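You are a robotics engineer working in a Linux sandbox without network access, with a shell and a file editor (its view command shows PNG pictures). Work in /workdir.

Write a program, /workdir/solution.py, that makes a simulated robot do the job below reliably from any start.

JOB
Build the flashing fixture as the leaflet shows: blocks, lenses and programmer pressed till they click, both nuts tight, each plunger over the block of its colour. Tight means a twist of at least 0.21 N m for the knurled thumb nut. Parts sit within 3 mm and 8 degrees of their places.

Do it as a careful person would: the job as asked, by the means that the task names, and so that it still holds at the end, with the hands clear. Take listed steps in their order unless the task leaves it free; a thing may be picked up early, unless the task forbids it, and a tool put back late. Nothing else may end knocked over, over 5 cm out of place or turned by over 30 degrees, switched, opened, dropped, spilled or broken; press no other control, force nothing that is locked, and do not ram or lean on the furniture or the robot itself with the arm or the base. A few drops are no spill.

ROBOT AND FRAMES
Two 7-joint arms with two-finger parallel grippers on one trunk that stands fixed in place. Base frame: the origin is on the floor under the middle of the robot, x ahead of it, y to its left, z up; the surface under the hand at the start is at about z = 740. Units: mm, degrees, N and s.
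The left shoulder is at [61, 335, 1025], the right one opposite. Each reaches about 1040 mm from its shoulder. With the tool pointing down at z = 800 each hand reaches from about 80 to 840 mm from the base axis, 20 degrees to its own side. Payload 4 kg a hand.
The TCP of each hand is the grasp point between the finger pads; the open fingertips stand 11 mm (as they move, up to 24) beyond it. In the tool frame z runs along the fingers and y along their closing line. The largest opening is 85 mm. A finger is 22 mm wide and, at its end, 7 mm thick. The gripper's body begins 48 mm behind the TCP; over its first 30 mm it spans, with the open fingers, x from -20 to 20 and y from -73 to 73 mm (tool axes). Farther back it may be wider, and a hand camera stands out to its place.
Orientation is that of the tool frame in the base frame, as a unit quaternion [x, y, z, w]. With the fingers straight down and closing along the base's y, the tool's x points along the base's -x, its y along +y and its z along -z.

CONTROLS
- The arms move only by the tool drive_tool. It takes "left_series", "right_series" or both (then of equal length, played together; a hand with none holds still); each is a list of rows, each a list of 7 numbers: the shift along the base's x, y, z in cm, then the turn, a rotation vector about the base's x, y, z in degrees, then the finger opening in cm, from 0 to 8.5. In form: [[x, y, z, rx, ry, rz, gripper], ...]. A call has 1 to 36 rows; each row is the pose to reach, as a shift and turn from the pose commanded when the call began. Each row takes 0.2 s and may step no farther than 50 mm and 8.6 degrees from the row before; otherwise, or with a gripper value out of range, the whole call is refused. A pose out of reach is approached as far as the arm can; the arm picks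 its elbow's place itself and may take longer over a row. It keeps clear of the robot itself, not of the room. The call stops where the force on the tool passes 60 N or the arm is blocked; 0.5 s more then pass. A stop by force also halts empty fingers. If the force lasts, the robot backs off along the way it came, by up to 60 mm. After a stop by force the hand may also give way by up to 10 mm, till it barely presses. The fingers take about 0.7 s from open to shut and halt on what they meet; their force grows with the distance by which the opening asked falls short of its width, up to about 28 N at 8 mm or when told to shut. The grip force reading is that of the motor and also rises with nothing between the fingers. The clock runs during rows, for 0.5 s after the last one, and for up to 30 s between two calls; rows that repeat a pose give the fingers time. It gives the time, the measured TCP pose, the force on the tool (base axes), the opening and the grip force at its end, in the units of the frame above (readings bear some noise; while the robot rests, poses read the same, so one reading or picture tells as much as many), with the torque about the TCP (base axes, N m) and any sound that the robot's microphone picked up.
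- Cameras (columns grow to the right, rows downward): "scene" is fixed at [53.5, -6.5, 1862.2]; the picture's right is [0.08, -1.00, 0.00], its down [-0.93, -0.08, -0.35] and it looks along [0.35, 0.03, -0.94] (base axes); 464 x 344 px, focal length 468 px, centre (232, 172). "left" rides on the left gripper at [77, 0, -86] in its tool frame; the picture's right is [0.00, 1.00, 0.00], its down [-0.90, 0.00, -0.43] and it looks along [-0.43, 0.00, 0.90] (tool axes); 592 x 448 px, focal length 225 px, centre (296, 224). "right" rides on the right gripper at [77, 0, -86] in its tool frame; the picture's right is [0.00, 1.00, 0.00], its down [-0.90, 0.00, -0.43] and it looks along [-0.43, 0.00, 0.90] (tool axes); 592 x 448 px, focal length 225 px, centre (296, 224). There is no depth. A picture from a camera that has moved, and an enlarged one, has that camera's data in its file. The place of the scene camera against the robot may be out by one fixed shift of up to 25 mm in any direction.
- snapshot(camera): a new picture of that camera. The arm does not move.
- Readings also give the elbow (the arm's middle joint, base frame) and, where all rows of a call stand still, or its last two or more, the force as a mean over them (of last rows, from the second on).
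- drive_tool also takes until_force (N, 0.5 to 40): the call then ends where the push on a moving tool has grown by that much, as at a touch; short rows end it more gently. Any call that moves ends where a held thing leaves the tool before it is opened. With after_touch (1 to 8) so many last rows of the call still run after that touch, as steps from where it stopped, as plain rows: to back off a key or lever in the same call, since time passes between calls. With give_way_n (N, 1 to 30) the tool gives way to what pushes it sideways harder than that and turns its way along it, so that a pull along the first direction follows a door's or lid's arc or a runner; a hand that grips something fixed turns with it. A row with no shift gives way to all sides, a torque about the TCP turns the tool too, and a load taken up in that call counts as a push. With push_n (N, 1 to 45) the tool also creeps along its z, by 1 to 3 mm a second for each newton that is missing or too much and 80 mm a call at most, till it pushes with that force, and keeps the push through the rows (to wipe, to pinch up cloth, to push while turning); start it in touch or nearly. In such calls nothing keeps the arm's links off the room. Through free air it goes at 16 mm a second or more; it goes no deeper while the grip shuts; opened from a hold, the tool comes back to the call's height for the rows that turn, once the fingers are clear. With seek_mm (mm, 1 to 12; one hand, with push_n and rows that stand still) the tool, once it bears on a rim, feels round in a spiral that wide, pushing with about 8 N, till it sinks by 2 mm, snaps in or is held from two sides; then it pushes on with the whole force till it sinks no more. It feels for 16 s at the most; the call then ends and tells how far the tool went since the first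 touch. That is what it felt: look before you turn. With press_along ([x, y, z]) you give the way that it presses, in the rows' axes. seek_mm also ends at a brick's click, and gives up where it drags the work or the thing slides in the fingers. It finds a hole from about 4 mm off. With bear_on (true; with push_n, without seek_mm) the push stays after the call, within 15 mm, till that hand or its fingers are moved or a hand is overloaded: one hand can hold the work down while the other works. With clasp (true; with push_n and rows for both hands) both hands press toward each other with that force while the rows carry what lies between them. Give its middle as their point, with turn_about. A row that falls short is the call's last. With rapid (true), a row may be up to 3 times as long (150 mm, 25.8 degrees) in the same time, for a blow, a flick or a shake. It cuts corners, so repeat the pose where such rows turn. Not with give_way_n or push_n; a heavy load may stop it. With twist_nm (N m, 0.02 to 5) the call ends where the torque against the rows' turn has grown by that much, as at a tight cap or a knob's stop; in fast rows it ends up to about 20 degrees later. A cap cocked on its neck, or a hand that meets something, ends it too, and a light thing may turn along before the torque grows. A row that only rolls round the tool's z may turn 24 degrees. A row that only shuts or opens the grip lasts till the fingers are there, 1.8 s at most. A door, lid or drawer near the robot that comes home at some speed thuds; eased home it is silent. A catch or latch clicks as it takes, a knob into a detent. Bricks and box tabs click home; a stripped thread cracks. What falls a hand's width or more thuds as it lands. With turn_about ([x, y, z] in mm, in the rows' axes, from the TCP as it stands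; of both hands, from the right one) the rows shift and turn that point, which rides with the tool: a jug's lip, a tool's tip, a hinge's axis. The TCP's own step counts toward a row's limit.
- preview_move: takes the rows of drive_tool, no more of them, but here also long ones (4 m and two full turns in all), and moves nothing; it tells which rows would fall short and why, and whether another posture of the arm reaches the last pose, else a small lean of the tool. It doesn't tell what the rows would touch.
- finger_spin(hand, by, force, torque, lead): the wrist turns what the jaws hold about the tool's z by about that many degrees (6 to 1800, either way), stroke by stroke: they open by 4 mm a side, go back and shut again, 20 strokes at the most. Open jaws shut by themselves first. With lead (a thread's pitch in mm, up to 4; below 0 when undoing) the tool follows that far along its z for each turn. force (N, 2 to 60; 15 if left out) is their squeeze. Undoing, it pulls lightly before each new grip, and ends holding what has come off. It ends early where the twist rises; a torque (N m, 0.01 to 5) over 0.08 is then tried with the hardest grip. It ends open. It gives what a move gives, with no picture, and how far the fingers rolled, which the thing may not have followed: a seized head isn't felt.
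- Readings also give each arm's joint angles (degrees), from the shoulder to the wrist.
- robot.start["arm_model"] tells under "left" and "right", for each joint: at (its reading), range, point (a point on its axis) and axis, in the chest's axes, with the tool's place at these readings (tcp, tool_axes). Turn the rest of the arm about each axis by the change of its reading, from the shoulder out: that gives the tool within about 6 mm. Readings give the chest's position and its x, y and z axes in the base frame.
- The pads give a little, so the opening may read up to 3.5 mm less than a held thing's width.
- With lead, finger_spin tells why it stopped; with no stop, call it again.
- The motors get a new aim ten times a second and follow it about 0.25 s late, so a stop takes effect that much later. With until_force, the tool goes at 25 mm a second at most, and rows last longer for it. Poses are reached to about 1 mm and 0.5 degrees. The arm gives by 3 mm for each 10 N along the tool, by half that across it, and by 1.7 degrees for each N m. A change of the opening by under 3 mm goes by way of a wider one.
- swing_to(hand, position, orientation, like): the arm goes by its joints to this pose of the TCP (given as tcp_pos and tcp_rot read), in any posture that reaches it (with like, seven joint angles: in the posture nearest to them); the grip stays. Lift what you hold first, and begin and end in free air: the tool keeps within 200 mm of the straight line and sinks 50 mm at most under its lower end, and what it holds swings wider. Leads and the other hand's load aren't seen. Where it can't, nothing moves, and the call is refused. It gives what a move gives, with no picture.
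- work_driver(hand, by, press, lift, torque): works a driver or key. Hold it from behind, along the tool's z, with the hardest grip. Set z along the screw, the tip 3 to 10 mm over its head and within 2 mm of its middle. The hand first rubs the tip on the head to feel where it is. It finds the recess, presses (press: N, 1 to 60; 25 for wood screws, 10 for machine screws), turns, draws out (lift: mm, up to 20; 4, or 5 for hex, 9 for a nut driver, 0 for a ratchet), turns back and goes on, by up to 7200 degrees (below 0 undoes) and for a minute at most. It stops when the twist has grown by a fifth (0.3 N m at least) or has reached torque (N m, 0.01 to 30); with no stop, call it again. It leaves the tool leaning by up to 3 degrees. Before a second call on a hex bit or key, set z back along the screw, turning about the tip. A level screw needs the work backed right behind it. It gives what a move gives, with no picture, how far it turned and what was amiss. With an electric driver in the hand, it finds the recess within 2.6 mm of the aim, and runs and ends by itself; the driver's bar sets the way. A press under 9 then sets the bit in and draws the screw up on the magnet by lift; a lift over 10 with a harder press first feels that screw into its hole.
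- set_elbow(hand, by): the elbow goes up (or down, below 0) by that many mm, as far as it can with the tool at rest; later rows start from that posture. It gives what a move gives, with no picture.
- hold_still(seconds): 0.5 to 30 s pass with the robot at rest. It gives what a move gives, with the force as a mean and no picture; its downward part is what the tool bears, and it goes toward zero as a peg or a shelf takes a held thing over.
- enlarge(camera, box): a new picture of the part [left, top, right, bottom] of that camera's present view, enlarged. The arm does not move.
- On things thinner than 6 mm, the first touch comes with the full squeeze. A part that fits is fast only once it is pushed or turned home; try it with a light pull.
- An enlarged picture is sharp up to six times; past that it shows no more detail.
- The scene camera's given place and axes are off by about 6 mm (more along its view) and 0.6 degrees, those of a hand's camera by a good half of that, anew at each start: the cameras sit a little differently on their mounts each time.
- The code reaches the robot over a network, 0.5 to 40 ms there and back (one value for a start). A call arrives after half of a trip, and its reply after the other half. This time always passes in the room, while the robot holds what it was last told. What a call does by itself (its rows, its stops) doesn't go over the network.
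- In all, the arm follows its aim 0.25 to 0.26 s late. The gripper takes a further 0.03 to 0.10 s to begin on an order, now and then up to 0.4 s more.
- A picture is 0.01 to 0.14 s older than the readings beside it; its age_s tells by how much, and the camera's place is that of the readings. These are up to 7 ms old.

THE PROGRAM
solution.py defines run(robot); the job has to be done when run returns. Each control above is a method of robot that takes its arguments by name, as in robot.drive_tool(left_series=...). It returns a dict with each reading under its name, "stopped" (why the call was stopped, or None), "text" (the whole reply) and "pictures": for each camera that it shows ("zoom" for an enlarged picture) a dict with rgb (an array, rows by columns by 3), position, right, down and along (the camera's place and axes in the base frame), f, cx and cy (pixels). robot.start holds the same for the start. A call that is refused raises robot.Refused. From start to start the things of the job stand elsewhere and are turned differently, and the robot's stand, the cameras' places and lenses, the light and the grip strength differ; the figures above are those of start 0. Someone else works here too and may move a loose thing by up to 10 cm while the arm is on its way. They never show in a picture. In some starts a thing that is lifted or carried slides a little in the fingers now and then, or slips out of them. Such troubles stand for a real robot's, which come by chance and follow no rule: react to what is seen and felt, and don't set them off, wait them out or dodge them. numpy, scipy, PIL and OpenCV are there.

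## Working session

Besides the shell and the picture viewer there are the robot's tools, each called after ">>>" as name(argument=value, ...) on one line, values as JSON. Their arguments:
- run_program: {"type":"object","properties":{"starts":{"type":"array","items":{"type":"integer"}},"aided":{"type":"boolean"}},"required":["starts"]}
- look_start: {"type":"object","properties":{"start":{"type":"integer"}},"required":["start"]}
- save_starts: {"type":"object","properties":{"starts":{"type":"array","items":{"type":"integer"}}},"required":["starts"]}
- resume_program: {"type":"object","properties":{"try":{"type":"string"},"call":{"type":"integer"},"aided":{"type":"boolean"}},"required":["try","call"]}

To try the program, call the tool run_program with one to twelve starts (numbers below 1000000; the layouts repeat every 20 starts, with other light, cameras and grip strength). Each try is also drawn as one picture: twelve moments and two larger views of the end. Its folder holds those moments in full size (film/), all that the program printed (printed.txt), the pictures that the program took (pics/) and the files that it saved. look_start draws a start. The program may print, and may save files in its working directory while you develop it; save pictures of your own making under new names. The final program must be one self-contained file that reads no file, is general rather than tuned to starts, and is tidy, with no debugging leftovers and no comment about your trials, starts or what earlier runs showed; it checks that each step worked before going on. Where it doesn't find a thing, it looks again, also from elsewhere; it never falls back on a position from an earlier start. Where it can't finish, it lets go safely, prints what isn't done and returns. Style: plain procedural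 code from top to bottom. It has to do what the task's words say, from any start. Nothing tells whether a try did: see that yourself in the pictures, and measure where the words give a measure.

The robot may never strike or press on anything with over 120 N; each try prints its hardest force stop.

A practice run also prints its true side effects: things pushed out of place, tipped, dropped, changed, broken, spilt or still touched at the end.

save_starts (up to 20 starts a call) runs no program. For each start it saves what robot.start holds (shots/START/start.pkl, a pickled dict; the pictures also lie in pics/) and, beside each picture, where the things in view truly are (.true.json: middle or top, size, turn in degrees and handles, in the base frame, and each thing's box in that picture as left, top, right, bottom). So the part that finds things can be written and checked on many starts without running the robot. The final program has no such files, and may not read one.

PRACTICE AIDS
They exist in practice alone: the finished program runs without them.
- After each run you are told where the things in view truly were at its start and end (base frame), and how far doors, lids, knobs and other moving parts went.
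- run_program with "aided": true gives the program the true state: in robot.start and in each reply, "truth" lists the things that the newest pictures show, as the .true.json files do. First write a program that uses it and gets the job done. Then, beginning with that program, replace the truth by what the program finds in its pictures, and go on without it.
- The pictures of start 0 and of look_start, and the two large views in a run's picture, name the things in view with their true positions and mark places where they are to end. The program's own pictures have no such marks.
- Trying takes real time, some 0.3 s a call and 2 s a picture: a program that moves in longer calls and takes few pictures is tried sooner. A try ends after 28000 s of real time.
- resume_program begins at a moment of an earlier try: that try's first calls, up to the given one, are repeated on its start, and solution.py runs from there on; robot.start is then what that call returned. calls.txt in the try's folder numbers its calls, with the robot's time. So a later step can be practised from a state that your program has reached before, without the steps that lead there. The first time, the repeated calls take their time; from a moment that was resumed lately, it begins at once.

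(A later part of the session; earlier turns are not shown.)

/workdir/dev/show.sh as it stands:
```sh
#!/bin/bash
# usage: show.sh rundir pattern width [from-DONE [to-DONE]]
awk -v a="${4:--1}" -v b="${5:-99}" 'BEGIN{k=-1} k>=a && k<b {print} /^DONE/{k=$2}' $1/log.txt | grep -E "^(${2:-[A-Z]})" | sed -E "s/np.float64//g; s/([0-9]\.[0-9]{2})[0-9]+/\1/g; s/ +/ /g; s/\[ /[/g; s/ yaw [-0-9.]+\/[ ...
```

>>> run_program(starts=[141,145,149,132,134,135,136,119,137,138], aided=true)

```text
start 141: the program ran to its end; ended at 1181 s after 663 calls; force stops 0; side effects: none; picture: runs/020_start141/film.png
truly, at the start (base frame, mm): blue fixture base middle [490.0, 130.0, 798.0], turned -90.0 degrees; brown nest plate middle [448.0, 505.0, 760.0], turned 2.0 degrees; silver bridge bar middle [450.0, 435.0, 761.0], turned 2.0 degrees; short brass bush middle [400.0, 186.0, 748.0], turned -5.0 degrees; long black sleeve middle [664.0, 388.0, 760.0], turned 57.0 degrees; short brass bush middle [610.0, 105.0, 748.0], turned -140.0 degrees; long black sleeve middle [378.0, 266.0, 760.0], turned -30.0 degrees; white nest ring middle [511.0, -83.0, 752.0], turned 17.0 degrees; red plunger middle [612.0, 22.0, 748.0], turned -45.0 degrees; white nest ring middle [323.0, -233.0, 752.0], turned -57.0 degrees; yellow plunger middle [359.0, 97.0, 748.0], turned -25.0 degrees; white nest ring middle [656.0, -222.0, 748.0], turned -5.0 degrees; blue plunger middle [295.0, -73.0, 756.0], turned 102.0 degrees; knurled thumb nut middle [356.0, -7.0, 747.0], turned 17.0 degrees; knurled thumb nut middle [447.0, -349.0, 747.0], turned -173.0 degrees; red probe block middle [345.0, -60.0, 756.0], turned -91.0 degrees
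truly, at the end (base frame, mm): blue fixture base middle [490.0, 130.0, 798.0], turned -90.0 degrees; brown nest plate middle [490.0, 130.0, 784.0], turned -90.0 degrees; silver bridge bar middle [490.0, 130.0, 833.0], turned -90.0 degrees; short brass bush middle [490.0, 15.0, 772.0], turned -23.0 degrees; long black sleeve middle [490.0, 245.0, 808.0], turned 53.0 degrees; short brass bush middle [490.0, 245.0, 772.0], turned -113.0 degrees; long black sleeve middle [489.0, 15.0, 808.0], turned -53.0 degrees; white nest ring middle [490.0, 130.0, 789.0], turned 34.0 degrees; red plunger middle [490.0, 192.0, 826.0], turned -25.0 degrees; white nest ring middle [490.0, 192.0, 789.0], turned -23.0 degrees; yellow plunger middle [490.0, 130.0, 826.0], turned 140.0 degrees; white nest ring middle [491.0, 69.0, 789.0], turned 31.0 degrees; blue plunger middle [490.0, 68.0, 826.0], turned 99.0 degrees; knurled thumb nut middle [490.0, 245.0, 845.0], turned 36.0 degrees; knurled thumb nut middle [490.0, 15.0, 845.0], turned -149.0 degrees; red probe block middle [490.0, 192.0, 777.0], turned -180.0 degrees
The fixture is built.

start 145: the program ran to its end; ended at 1153 s after 654 calls; force stops 0; side effects: none; picture: runs/020_start145/film.png
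truly, at the start (base frame, mm): blue fixture base middle [490.0, 130.0, 798.0], turned -90.0 degrees; brown nest plate middle [471.0, 494.0, 760.0], turned -5.0 degrees; silver bridge bar middle [464.0, 424.0, 761.0], turned -5.0 degrees; short brass bush middle [491.0, 333.0, 752.0], turned -60.0 degrees; long black sleeve middle [273.0, 420.0, 760.0], turned -171.0 degrees; short brass bush middle [355.0, 338.0, 752.0], turned 143.0 degrees; long black sleeve middle [302.0, 190.0, 760.0], turned 39.0 degrees; white nest ring middle [611.0, 110.0, 748.0], turned 85.0 degrees; red plunger middle [517.0, -116.0, 752.0], turned -6.0 degrees; white nest ring middle [371.0, 35.0, 748.0], turned 7.0 degrees; yellow plunger middle [384.0, -90.0, 752.0], turned 66.0 degrees; white nest ring middle [653.0, -162.0, 748.0], turned -79.0 degrees; blue plunger middle [291.0, -244.0, 754.0], turned -102.0 degrees; knurled thumb nut middle [448.0, -241.0, 751.0], turned 131.0 degrees; knurled thumb nut middle [281.0, 114.0, 747.0], turned 104.0 degrees; red probe block middle [321.0, -176.0, 756.0], turned 47.0 degrees
truly, at the end (base frame, mm): blue fixture base middle [489.0, 130.0, 798.0], turned -90.0 degrees; brown nest plate middle [489.0, 129.0, 784.0], turned -90.0 degrees; silver bridge bar middle [490.0, 130.0, 833.0], turned -90.0 degrees; short brass bush middle [489.0, 245.0, 772.0], turned -71.0 degrees; long black sleeve middle [489.0, 15.0, 808.0], turned 132.0 degrees; short brass bush middle [489.0, 15.0, 772.0], turned 41.0 degrees; long black sleeve middle [489.0, 245.0, 808.0], turned 53.0 degrees; white nest ring middle [489.0, 192.0, 789.0], turned 74.0 degrees; red plunger middle [490.0, 193.0, 826.0], turned -138.0 degrees; white nest ring middle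 [489.0, 130.0, 789.0], turned 11.0 degrees; yellow plunger middle [490.0, 129.0, 826.0], turned -153.0 degrees; white nest ring middle [489.0, 68.0, 789.0], turned -64.0 degrees; blue plunger middle [489.0, 68.0, 826.0], turned -152.0 degrees; knurled thumb nut middle [489.0, 15.0, 845.0], turned 144.0 degrees; knurled thumb nut middle [490.0, 245.0, 845.0], turned 116.0 degrees; yellow probe block middle [489.0, 130.0, 777.0], turned 0.0 degrees
The fixture is built.

start 149: the program ran to its end; ended at 350 s after 185 calls; force stops 0; side effects: none; picture: runs/020_start149/film.png
truly, at the start (base frame, mm): blue fixture base middle [490.0, 180.0, 798.0], turned -90.0 degrees; brown nest plate middle [489.0, 548.0, 760.0], turned -2.0 degrees; silver bridge bar middle [486.0, 478.0, 761.0], turned -2.0 degrees; short brass bush middle [297.0, 189.0, 748.0], turned -78.0 degrees; long black sleeve middle [399.0, 413.0, 764.0], turned 9.0 degrees; short brass bush middle [618.0, 272.0, 748.0], turned 46.0 degrees; long black sleeve middle [614.0, 172.0, 760.0], turned -23.0 degrees; white nest ring middle [631.0, -134.0, 750.0], turned -156.0 degrees; red plunger middle [341.0, 114.0, 748.0], turned -158.0 degrees; white nest ring middle [386.0, -140.0, 752.0], turned 166.0 degrees; yellow plunger middle [447.0, -204.0, 752.0], turned -101.0 degrees; white nest ring middle [733.0, -179.0, 748.0], turned -33.0 degrees; blue plunger middle [484.0, -301.0, 748.0], turned 89.0 degrees; knurled thumb nut middle [490.0, -193.0, 751.0], turned -66.0 degrees; knurled thumb nut middle [284.0, -110.0, 747.0], turned -163.0 degrees; red probe block middle [646.0, -47.0, 752.0], turned 94.0 degrees
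truly, at the end (base frame, mm): blue fixture base middle [490.0, 180.0, 798.0], turned -90.0 degrees; brown nest plate middle [489.0, 548.0, 760.0], turned -2.0 degrees; silver bridge bar middle [486.0, 478.0, 761.0], turned -2.0 degrees; short brass bush middle [297.0, 189.0, 748.0], turned -78.0 degrees; long black sleeve middle [399.0, 413.0, 764.0], turned 9.0 degrees; short brass bush middle [618.0, 272.0, 748.0], turned 46.0 degrees; long black sleeve middle [614.0, 172.0, 760.0], turned -23.0 degrees; white nest ring middle [631.0, -134.0, 750.0], turned -156.0 degrees; red plunger middle [341.0, 114.0, 748.0], turned -158.0 degrees; white nest ring middle [386.0, -140.0, 752.0], turned 166.0 degrees; yellow plunger middle [447.0, -204.0, 752.0], turned -101.0 degrees; white nest ring middle [733.0, -179.0, 748.0], turned -33.0 degrees; blue plunger middle [484.0, -301.0, 748.0], turned 89.0 degrees; knurled thumb nut middle [490.0, -193.0, 751.0], turned -66.0 degrees; knurled thumb nut middle [284.0, -110.0, 747.0], turned -163.0 degrees; red probe block middle [490.0, 242.0, 777.0], turned 0.0 degrees
Not done: programmer, red lens, green lens, bush, bush, plate, ring, ring, ring, sleeve, sleeve, bar, nut, nut, red plunger, yellow plunger, blue plunger

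start 132: the program ran to its end; ended at 515 s after 309 calls; force stops 0; side effects: none; picture: runs/020_start132/film.png
truly, at the start (base frame, mm): blue fixture base middle [436.0, 115.0, 798.0], turned 85.0 degrees; brown nest plate middle [406.0, 494.0, 760.0], turned 0.0 degrees; silver bridge bar middle [406.0, 424.0, 761.0], turned 0.0 degrees; short brass bush middle [569.0, 203.0, 748.0], turned -140.0 degrees; long black sleeve middle [314.0, 247.0, 760.0], turned -40.0 degrees; short brass bush middle [545.0, 266.0, 748.0], turned -41.0 degrees; long black sleeve middle [304.0, 378.0, 764.0], turned -145.0 degrees; white nest ring middle [627.0, -199.0, 748.0], turned 65.0 degrees; red plunger middle [537.0, -358.0, 748.0], turned -89.0 degrees; white nest ring middle [297.0, -151.0, 752.0], turned -112.0 degrees; yellow plunger middle [575.0, 0.0, 748.0], turned 93.0 degrees; white nest ring middle [375.0, -259.0, 752.0], turned 81.0 degrees; blue plunger middle [262.0, -306.0, 748.0], turned -154.0 degrees; knurled thumb nut middle [324.0, 61.0, 747.0], turned 160.0 degrees; knurled thumb nut middle [272.0, -6.0, 747.0], turned -70.0 degrees; red probe block middle [301.0, -66.0, 756.0], turned -169.0 degrees
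truly, at the end (base frame, mm): blue fixture base middle [436.0, 115.0, 798.0], turned 85.0 degrees; brown nest plate middle [406.0, 494.0, 760.0], turned 0.0 degrees; silver bridge bar middle [406.0, 424.0, 761.0], turned 0.0 degrees; short brass bush middle [569.0, 203.0, 748.0], turned -140.0 degrees; long black sleeve middle [314.0, 247.0, 760.0], turned -40.0 degrees; short brass bush middle [545.0, 266.0, 748.0], turned -41.0 degrees; long black sleeve middle [304.0, 378.0, 764.0], turned -145.0 degrees; white nest ring middle [627.0, -199.0, 748.0], turned 65.0 degrees; red plunger middle [537.0, -358.0, 748.0], turned -89.0 degrees; white nest ring middle [297.0, -151.0, 752.0], turned -112.0 degrees; yellow plunger middle [575.0, 0.0, 748.0], turned 93.0 degrees; white nest ring middle [375.0, -259.0, 752.0], turned 81.0 degrees; blue plunger middle [262.0, -306.0, 748.0], turned -154.0 degrees; knurled thumb nut middle [324.0, 61.0, 747.0], turned 160.0 degrees; knurled thumb nut middle [272.0, -6.0, 747.0], turned -70.0 degrees; red probe block middle [431.0, 53.0, 777.0], turned 176.0 degrees
Not done: yellow block, blue block, programmer, red lens, green lens, bush, bush, plate, ring, ring, ring, sleeve, sleeve, bar, nut, nut, red plunger, yellow plunger, blue plunger

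start 134: the program ran to its end; ended at 1175 s after 669 calls; force stops 0; side effects: none; picture: runs/020_start134/film.png
truly, at the start (base frame, mm): blue fixture base middle [488.0, 122.0, 798.0], turned -180.0 degrees; brown nest plate middle [479.0, 381.0, 760.0], turned -1.0 degrees; silver bridge bar middle [478.0, 311.0, 761.0], turned -1.0 degrees; short brass bush middle [311.0, 102.0, 748.0], turned -160.0 degrees; long black sleeve middle [559.0, 234.0, 764.0], turned 149.0 degrees; short brass bush middle [387.0, 7.0, 748.0], turned -95.0 degrees; long black sleeve middle [415.0, 226.0, 764.0], turned -5.0 degrees; white nest ring middle [537.0, -111.0, 748.0], turned 50.0 degrees; red plunger middle [620.0, -275.0, 748.0], turned 171.0 degrees; white nest ring middle [558.0, 1.0, 748.0], turned 106.0 degrees; yellow plunger middle [606.0, -393.0, 748.0], turned -76.0 degrees; white nest ring middle [510.0, -411.0, 748.0], turned -147.0 degrees; blue plunger middle [295.0, -182.0, 755.0], turned -116.0 degrees; knurled thumb nut middle [321.0, 19.0, 747.0], turned -116.0 degrees; knurled thumb nut middle [331.0, -349.0, 752.0], turned -120.0 degrees; red probe block middle [464.0, -126.0, 752.0], turned 118.0 degrees
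truly, at the end (base frame, mm): blue fixture base middle [488.0, 122.0, 798.0], turned -180.0 degrees; brown nest plate middle [488.0, 122.0, 784.0], turned 0.0 degrees; silver bridge bar middle [488.0, 122.0, 833.0], turned 0.0 degrees; short brass bush middle [373.0, 122.0, 772.0], turned 122.0 degrees; long black sleeve middle [602.0, 122.0, 808.0], turned 138.0 degrees; short brass bush middle [603.0, 122.0, 772.0], turned -66.0 degrees; long black sleeve middle [373.0, 122.0, 808.0], turned -20.0 degrees; white nest ring middle [488.0, 122.0, 789.0], turned 59.0 degrees; red plunger middle [550.0, 122.0, 826.0], turned 141.0 degrees; white nest ring middle [550.0, 122.0, 789.0], turned 110.0 degrees; yellow plunger middle [489.0, 123.0, 826.0], turned -17.0 degrees; white nest ring middle [426.0, 123.0, 789.0], turned -22.0 degrees; blue plunger middle [425.0, 122.0, 826.0], turned -32.0 degrees; knurled thumb nut middle [603.0, 123.0, 845.0], turned -109.0 degrees; knurled thumb nut middle [373.0, 122.0, 845.0], turned -98.0 degrees; red probe block middle [550.0, 122.0, 777.0], turned -179.0 degrees
The fixture is built.

start 135: the program ran to its end; ended at 1048 s after 615 calls; force stops 0; side effects: none; picture: runs/020_start135/film.png
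truly, at the start (base frame, mm): blue fixture base middle [540.0, 180.0, 798.0], turned -90.0 degrees; brown nest plate middle [505.0, 524.0, 760.0], turned 0.0 degrees; silver bridge bar middle [506.0, 454.0, 761.0], turned 0.0 degrees; short brass bush middle [397.0, 284.0, 748.0], turned -179.0 degrees; long black sleeve middle [641.0, 281.0, 760.0], turned -94.0 degrees; short brass bush middle [658.0, 162.0, 748.0], turned -67.0 degrees; white nest ring middle [414.0, -21.0, 752.0], turned 82.0 degrees; red plunger middle [367.0, -165.0, 752.0], turned 161.0 degrees; white nest ring middle [658.0, 80.0, 748.0], turned -172.0 degrees; yellow plunger middle [398.0, 53.0, 748.0], turned 160.0 degrees; white nest ring middle [514.0, -75.0, 752.0], turned -56.0 degrees; blue plunger middle [701.0, -267.0, 748.0], turned -118.0 degrees; knurled thumb nut middle [416.0, 195.0, 747.0], turned 179.0 degrees; knurled thumb nut middle [427.0, -87.0, 751.0], turned -99.0 degrees; red probe block middle [468.0, -198.0, 756.0], turned -12.0 degrees; yellow probe block middle [421.0, -299.0, 752.0], turned -112.0 degrees
truly, at the end (base frame, mm): blue fixture base middle [540.0, 180.0, 798.0], turned -90.0 degrees; brown nest plate middle [540.0, 180.0, 784.0], turned -90.0 degrees; silver bridge bar middle [540.0, 181.0, 833.0], turned -90.0 degrees; short brass bush middle [540.0, 65.0, 772.0], turned 167.0 degrees; long black sleeve middle [540.0, 295.0, 808.0], turned -86.0 degrees; short brass bush middle [540.0, 296.0, 772.0], turned -56.0 degrees; long black sleeve middle [539.0, 65.0, 808.0], turned -88.0 degrees; white nest ring middle [541.0, 242.0, 789.0], turned 79.0 degrees; red plunger middle [540.0, 243.0, 826.0], turned -2.0 degrees; white nest ring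 middle [541.0, 118.0, 789.0], turned 163.0 degrees; yellow plunger middle [540.0, 181.0, 826.0], turned 132.0 degrees; white nest ring middle [540.0, 180.0, 789.0], turned -64.0 degrees; blue plunger middle [539.0, 118.0, 826.0], turned -145.0 degrees; knurled thumb nut middle [540.0, 65.0, 845.0], turned 159.0 degrees; knurled thumb nut middle [540.0, 295.0, 845.0], turned -74.0 degrees; red probe block middle [540.0, 242.0, 777.0], turned -90.0 degrees
The fixture is built.

start 136: the program ran to its end; ended at 1187 s after 692 calls; force stops 0; side effects: none; picture: runs/020_start136/film.png
truly, at the start (base frame, mm): blue fixture base middle [540.0, 180.0, 798.0], turned -90.0 degrees; brown nest plate middle [517.0, 559.0, 760.0], turned 1.0 degrees; silver bridge bar middle [519.0, 489.0, 761.0], turned 1.0 degrees; short brass bush middle [660.0, 421.0, 752.0], turned 85.0 degrees; long black sleeve middle [380.0, 281.0, 760.0], turned -78.0 degrees; short brass bush middle [674.0, 253.0, 748.0], turned 148.0 degrees; long black sleeve middle [507.0, 430.0, 764.0], turned -31.0 degrees; white nest ring middle [647.0, 79.0, 748.0], turned -175.0 degrees; red plunger middle [567.0, -244.0, 754.0], turned 45.0 degrees; white nest ring middle [352.0, 56.0, 748.0], turned -135.0 degrees; yellow plunger middle [655.0, -127.0, 758.0], turned 102.0 degrees; white nest ring middle [440.0, -312.0, 748.0], turned 166.0 degrees; blue plunger middle [676.0, -278.0, 748.0], turned 70.0 degrees; knurled thumb nut middle [516.0, -279.0, 747.0], turned 95.0 degrees; knurled thumb nut middle [348.0, 205.0, 747.0], turned 13.0 degrees; red probe block middle [397.0, 177.0, 752.0], turned -157.0 degrees
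truly, at the end (base frame, mm): blue fixture base middle [540.0, 180.0, 798.0], turned -90.0 degrees; brown nest plate middle [540.0, 180.0, 784.0], turned -90.0 degrees; silver bridge bar middle [540.0, 180.0, 833.0], turned -90.0 degrees; short brass bush middle [539.0, 65.0, 772.0], turned 50.0 degrees; long black sleeve middle [539.0, 65.0, 808.0], turned -97.0 degrees; short brass bush middle [540.0, 295.0, 772.0], turned 160.0 degrees; long black sleeve middle [540.0, 296.0, 808.0], turned -55.0 degrees; white nest ring middle [540.0, 180.0, 789.0], turned 160.0 degrees; red plunger middle [540.0, 241.0, 826.0], turned 65.0 degrees; white nest ring middle [540.0, 243.0, 789.0], turned -134.0 degrees; yellow plunger middle [540.0, 180.0, 826.0], turned -170.0 degrees; white nest ring middle [541.0, 118.0, 789.0], turned -145.0 degrees; blue plunger middle [540.0, 118.0, 826.0], turned -151.0 degrees; knurled thumb nut middle [540.0, 65.0, 845.0], turned 101.0 degrees; knurled thumb nut middle [540.0, 295.0, 845.0], turned 12.0 degrees; red probe block middle [540.0, 242.0, 777.0], turned -180.0 degrees
The fixture is built.

start 119: the program ran to its end; ended at 486 s after 289 calls; force stops 0; side effects: none; picture: runs/020_start119/film.png
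truly, at the start (base frame, mm): blue fixture base middle [440.0, 30.0, 798.0], turned -90.0 degrees; brown nest plate middle [405.0, 387.0, 760.0], turned 0.0 degrees; silver bridge bar middle [405.0, 317.0, 761.0], turned 0.0 degrees; short brass bush middle [395.0, 509.0, 748.0], turned -37.0 degrees; long black sleeve middle [354.0, 275.0, 764.0], turned -59.0 degrees; short brass bush middle [583.0, 234.0, 748.0], turned 131.0 degrees; long black sleeve middle [532.0, 187.0, 760.0], turned -96.0 degrees; white nest ring middle [566.0, -404.0, 750.0], turned -112.0 degrees; red plunger middle [340.0, -277.0, 752.0], turned 91.0 degrees; white nest ring middle [453.0, -265.0, 752.0], turned -90.0 degrees; yellow plunger middle [245.0, -280.0, 756.0], turned 85.0 degrees; white nest ring middle [471.0, -181.0, 752.0], turned -144.0 degrees; blue plunger middle [316.0, -20.0, 748.0], turned -31.0 degrees; knurled thumb nut middle [234.0, -160.0, 747.0], turned -146.0 degrees; knurled thumb nut middle [380.0, -366.0, 751.0], turned -178.0 degrees; red probe block middle [314.0, -443.0, 752.0], turned 10.0 degrees
truly, at the end (base frame, mm): blue fixture base middle [440.0, 30.0, 798.0], turned -90.0 degrees; brown nest plate middle [405.0, 387.0, 760.0], turned 0.0 degrees; silver bridge bar middle [405.0, 317.0, 761.0], turned 0.0 degrees; short brass bush middle [395.0, 509.0, 748.0], turned -37.0 degrees; long black sleeve middle [354.0, 275.0, 764.0], turned -59.0 degrees; short brass bush middle [583.0, 234.0, 748.0], turned 131.0 degrees; long black sleeve middle [532.0, 187.0, 760.0], turned -96.0 degrees; white nest ring middle [566.0, -404.0, 750.0], turned -112.0 degrees; red plunger middle [340.0, -277.0, 752.0], turned 91.0 degrees; white nest ring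 middle [453.0, -265.0, 752.0], turned -90.0 degrees; yellow plunger middle [245.0, -280.0, 756.0], turned 85.0 degrees; white nest ring middle [471.0, -181.0, 752.0], turned -144.0 degrees; blue plunger middle [316.0, -20.0, 748.0], turned -31.0 degrees; knurled thumb nut middle [234.0, -160.0, 747.0], turned -146.0 degrees; knurled thumb nut middle [380.0, -366.0, 751.0], turned -178.0 degrees; red probe block middle [440.0, 92.0, 778.0], turned 90.0 degrees
Not done: red block, yellow block, blue block, programmer, red lens, green lens, bush, bush, plate, ring, ring, ring, sleeve, sleeve, bar, nut, nut, red plunger, yellow plunger, blue plunger

start 137: the program ran to its end; ended at 1206 s after 667 calls; force stops 0; side effects: none; picture: runs/020_start137/film.png
truly, at the start (base frame, mm): blue fixture base middle [490.0, 30.0, 798.0], turned -90.0 degrees; brown nest plate middle [455.0, 387.0, 760.0], turned 0.0 degrees; silver bridge bar middle [455.0, 317.0, 761.0], turned 0.0 degrees; short brass bush middle [278.0, 301.0, 748.0], turned -44.0 degrees; long black sleeve middle [437.0, 266.0, 764.0], turned -90.0 degrees; short brass bush middle [634.0, 233.0, 748.0], turned 58.0 degrees; long black sleeve middle [320.0, 118.0, 760.0], turned -64.0 degrees; white nest ring middle [378.0, -13.0, 748.0], turned -24.0 degrees; red plunger middle [648.0, -298.0, 748.0], turned -21.0 degrees; white nest ring middle [478.0, -357.0, 752.0], turned 147.0 degrees; yellow plunger middle [295.0, 54.0, 748.0], turned -150.0 degrees; white nest ring middle [388.0, -195.0, 752.0], turned -125.0 degrees; blue plunger middle [557.0, -390.0, 757.0], turned 165.0 degrees; knurled thumb nut middle [320.0, -107.0, 747.0], turned -131.0 degrees; knurled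 thumb nut middle [607.0, -83.0, 747.0], turned 74.0 degrees; red probe block middle [273.0, -297.0, 752.0], turned 31.0 degrees
truly, at the end (base frame, mm): blue fixture base middle [489.0, 30.0, 798.0], turned -90.0 degrees; brown nest plate middle [490.0, 30.0, 784.0], turned -90.0 degrees; silver bridge bar middle [490.0, 31.0, 833.0], turned -90.0 degrees; short brass bush middle [489.0, -85.0, 772.0], turned -16.0 degrees; long black sleeve middle [489.0, 146.0, 808.0], turned -95.0 degrees; short brass bush middle [489.0, 145.0, 772.0], turned 55.0 degrees; long black sleeve middle [489.0, -84.0, 808.0], turned -113.0 degrees; white nest ring middle [490.0, 29.0, 789.0], turned -21.0 degrees; red plunger middle [491.0, 93.0, 826.0], turned -144.0 degrees; white nest ring middle [490.0, 92.0, 789.0], turned -170.0 degrees; yellow plunger middle [490.0, 30.0, 826.0], turned 66.0 degrees; white nest ring middle [490.0, -32.0, 789.0], turned -117.0 degrees; blue plunger middle [490.0, -32.0, 826.0], turned 78.0 degrees; knurled thumb nut middle [490.0, 145.0, 845.0], turned -114.0 degrees; knurled thumb nut middle [489.0, -85.0, 845.0], turned 45.0 degrees; red probe block middle [489.0, 92.0, 777.0], turned 0.0 degrees
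The fixture is built.

start 138: the program ran to its end; ended at 1196 s after 653 calls; force stops 0; side effects: none; picture: runs/020_start138/film.png
truly, at the start (base frame, mm): blue fixture base middle [490.0, -20.0, 798.0], turned -90.0 degrees; brown nest plate middle [440.0, 354.0, 760.0], turned 3.0 degrees; silver bridge bar middle [443.0, 284.0, 761.0], turned 3.0 degrees; short brass bush middle [291.0, 112.0, 748.0], turned 54.0 degrees; long black sleeve middle [286.0, -6.0, 760.0], turned 117.0 degrees; short brass bush middle [633.0, -17.0, 748.0], turned -154.0 degrees; long black sleeve middle [576.0, -92.0, 760.0], turned -72.0 degrees; white nest ring middle [373.0, -56.0, 748.0], turned 136.0 degrees; red plunger middle [617.0, -314.0, 754.0], turned 36.0 degrees; white nest ring middle [289.0, -152.0, 748.0], turned -90.0 degrees; yellow plunger middle [539.0, -418.0, 756.0], turned -162.0 degrees; white nest ring middle [476.0, -394.0, 752.0], turned -57.0 degrees; blue plunger middle [311.0, -362.0, 756.0], turned 48.0 degrees; knurled thumb nut middle [279.0, -245.0, 747.0], turned 19.0 degrees; knurled thumb nut middle [584.0, -146.0, 747.0], turned 113.0 degrees; red probe block middle [359.0, -214.0, 756.0], turned -102.0 degrees
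truly, at the end (base frame, mm): blue fixture base middle [490.0, -20.0, 798.0], turned -90.0 degrees; brown nest plate middle [491.0, -19.0, 784.0], turned -90.0 degrees; silver bridge bar middle [491.0, -20.0, 833.0], turned -90.0 degrees; short brass bush middle [491.0, 95.0, 772.0], turned 39.0 degrees; long black sleeve middle [491.0, 95.0, 808.0], turned 146.0 degrees; short brass bush middle [491.0, -135.0, 772.0], turned -180.0 degrees; long black sleeve middle [491.0, -135.0, 808.0], turned -84.0 degrees; white nest ring middle [491.0, -81.0, 789.0], turned 139.0 degrees; red plunger middle [490.0, 42.0, 826.0], turned 54.0 degrees; white nest ring middle [491.0, -19.0, 789.0], turned -59.0 degrees; yellow plunger middle [491.0, -19.0, 826.0], turned -24.0 degrees; white nest ring middle [491.0, 43.0, 789.0], turned -7.0 degrees; blue plunger middle [492.0, -82.0, 826.0], turned 108.0 degrees; knurled thumb nut middle [490.0, -135.0, 845.0], turned -48.0 degrees; knurled thumb nut middle [490.0, 95.0, 845.0], turned 115.0 degrees; red probe block middle [490.0, 42.0, 777.0], turned -90.0 degrees
The fixture is built.
```

```bash
cd /workdir; dev/show.sh runs/020_start149 '[A-Z]' 150 -1 0 | tail -5;  dev/show.sh runs/020_start149 '[A-Z]' 150 3; echo == 132; dev/show.sh runs/020_start132 '[A-Z]' 130 | head -60
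```

```text
CAL [array([4.25, 1.36, -1.74, 0.09, 0.35, -0.1 ]), array([-0.95, 1.57, 2.23, -0.32, -0.16, -0.22])] T[-0.3 -0.1 -0.1]
LARGE [(1.05), (0.79), (0.84), (0.75), (0.93), (1.0)]
SMALL [('programmer', (0.5)), ('red plunger', (0.72)), ('yellow plunger', (0.61)), ('blue plunger', (0.71)), ('ring', (0.88))]
DONE 0 call 69 clock 123.7 MB 307
INSPECT programmer 3 ((0.78), (87.59), None)
SEARCH programmer True
NOPLAN programmer
INSPECT programmer 3 ((0.80), (87.93), None)
SEARCH programmer True
NOPLAN programmer
INSPECT programmer 3 ((0.87), (86.42), None)
SEARCH programmer True
NOPLAN programmer
INSPECT programmer 3 ((0.78), (87.31), None)
SEARCH programmer True
NOPLAN programmer
== 132
CAL [array([-3.81, 1.76, 6.95, 0.38, -0.07, 0.03]), array([1.72, -0.7 , -3.58, 0.21, -0.58, -0.11])] T[-0.1 0.1 -0.1]
LARGE [(0.71), (0.81), (0.89), (0.42), (0.99), (0.92)]
SMALL [('red plunger', (0.72)), ('yellow plunger', (0.66)), ('blue plunger', (0.76)), ('bush', (0.49))]
DONE 0 call 68 clock 120.1 MB 288
JOB red block click left 2.5 -1.5 [0. 0. 33.38 -0. -180. -0. ]
PICK red block [0.18 0.3 -0. 0. -0. -0.3 ] 0.99 T[0.1 0.2 0.2]
GRIP red block [-0.02 0.16 0.01 0.01 -0.01 -0.01] 0.79
HAND red block [0. 0. 0.08] 0.79 T[-0.3 0.1 -0.2]
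HOST [-0.16 -0.06 0.01] (0.82, (0.54)) T[-0.3 -0. -0.2]
ENTER [0.48 -0.6 -1.33 0.04 0.16 0.1 ]
PRESS 12 -0.02 snap
HOME True [0.08 0.2 -0.03 0.04 0.16 0.1 ] [-0.1 -0.7 1. ]
END red block [0.06 0.08 0.44] [0.96 0.96 0.96] T[-0.2 0.3 -0.2]
DONE 1 call 87 clock 176.1 MB 288
JOB yellow block click left 2.6 -1.5 [0. 0. 33.38 -0. -180. -0. ]
PICK yellow block [-0.1 0.47 0.01 0. -0. 0.03] 0.99 None
GRIP yellow block [0.11 0.21 0.02 -0.01 0. 0.01] 0.84
LOSE yellow block [[436. 116. 796.]
SEARCH yellow block False
SEARCH yellow block False
NOPLAN yellow block
SEARCH yellow block False
NOPLAN yellow block
SEARCH yellow block False
NOPLAN yellow block
INSPECT yellow block 3 False
SEARCH yellow block False
NOPLAN yellow block
```

```bash
cd /workdir; echo == 119; dev/show.sh runs/020_start119 '[A-Z]' 130 | head -70; grep -h DONE runs/020_start141/log.txt | tail -1
```

```text
== 119
CAL [array([3.48, -0.94, -5. , 0.52, 0.28, -0.03]), array([-0.01, 2.15, 2.19, 0.24, 0.06, -0.12])] T[0.3 -0.1 0.1]
LARGE [(0.63), (0.68), (0.84), (0.65), (0.9), (0.76)]
SMALL [('red plunger', (0.67)), ('yellow plunger', (0.71)), ('blue plunger', (0.7)), ('ring', (0.89))]
DONE 0 call 68 clock 118.2 MB 299
JOB red block click right 3.8 -1.5 [3.53 0. 34.51 -0. -168. -0. ]
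PICK red block [-0.12 0.45 0. 0. -0. 0.26] 0.99 T[0.4 -0.3 0.5]
GRIP red block [0.03 -0.08 -0.03 0.01 -0.01 -0.01] 0.77
HAND red block [-0. 0.01 -0.16] 0.79 T[-0.6 -0.2 0.1]
HOST [-0.47 0.29 -0.01] (0.71, (0.57)) T[-0.1 0.2 0.1]
ENTER [-0.12 0.18 0.16 -0.03 0.03 0.01]
PRESS 12 6.66 
HOME False [-0.92 1.18 6.66 0.13 0.06 0.34] [-0.7 0.8 1.7]
LOSE red block [[439. 93. 783.]
SEARCH red block False
SEARCH red block False
NOPLAN red block
SEARCH red block False
NOPLAN red block
SEARCH red block False
NOPLAN red block
SEARCH red block False
NOPLAN red block
DONE 20 call 659 clock 1172.3 MB 279
```

```bash
cd /workdir && ls && wc -l src/*
```

```text
a.png
b.png
build.py
dev
m.py
pics
runs
shots
solution.py
src
start0
  142 src/a_geometry.py
  162 src/b_shapes.py
  152 src/c_vision.py
  377 src/c_zfinding.py
  377 src/d_arm.py
  169 src/e_planning.py
  144 src/e_search.py
  538 src/f_work.py
 2061 total
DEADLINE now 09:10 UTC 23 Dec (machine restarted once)
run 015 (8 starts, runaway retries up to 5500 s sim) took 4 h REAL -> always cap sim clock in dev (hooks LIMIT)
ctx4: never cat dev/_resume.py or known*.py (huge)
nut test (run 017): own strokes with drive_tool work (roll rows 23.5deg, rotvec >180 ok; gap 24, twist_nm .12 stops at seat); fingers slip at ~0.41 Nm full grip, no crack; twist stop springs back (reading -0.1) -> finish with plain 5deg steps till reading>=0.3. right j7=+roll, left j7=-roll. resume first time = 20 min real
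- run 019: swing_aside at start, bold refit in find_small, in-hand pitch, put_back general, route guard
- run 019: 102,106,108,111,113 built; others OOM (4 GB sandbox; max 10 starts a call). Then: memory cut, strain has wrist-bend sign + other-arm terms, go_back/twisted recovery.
```

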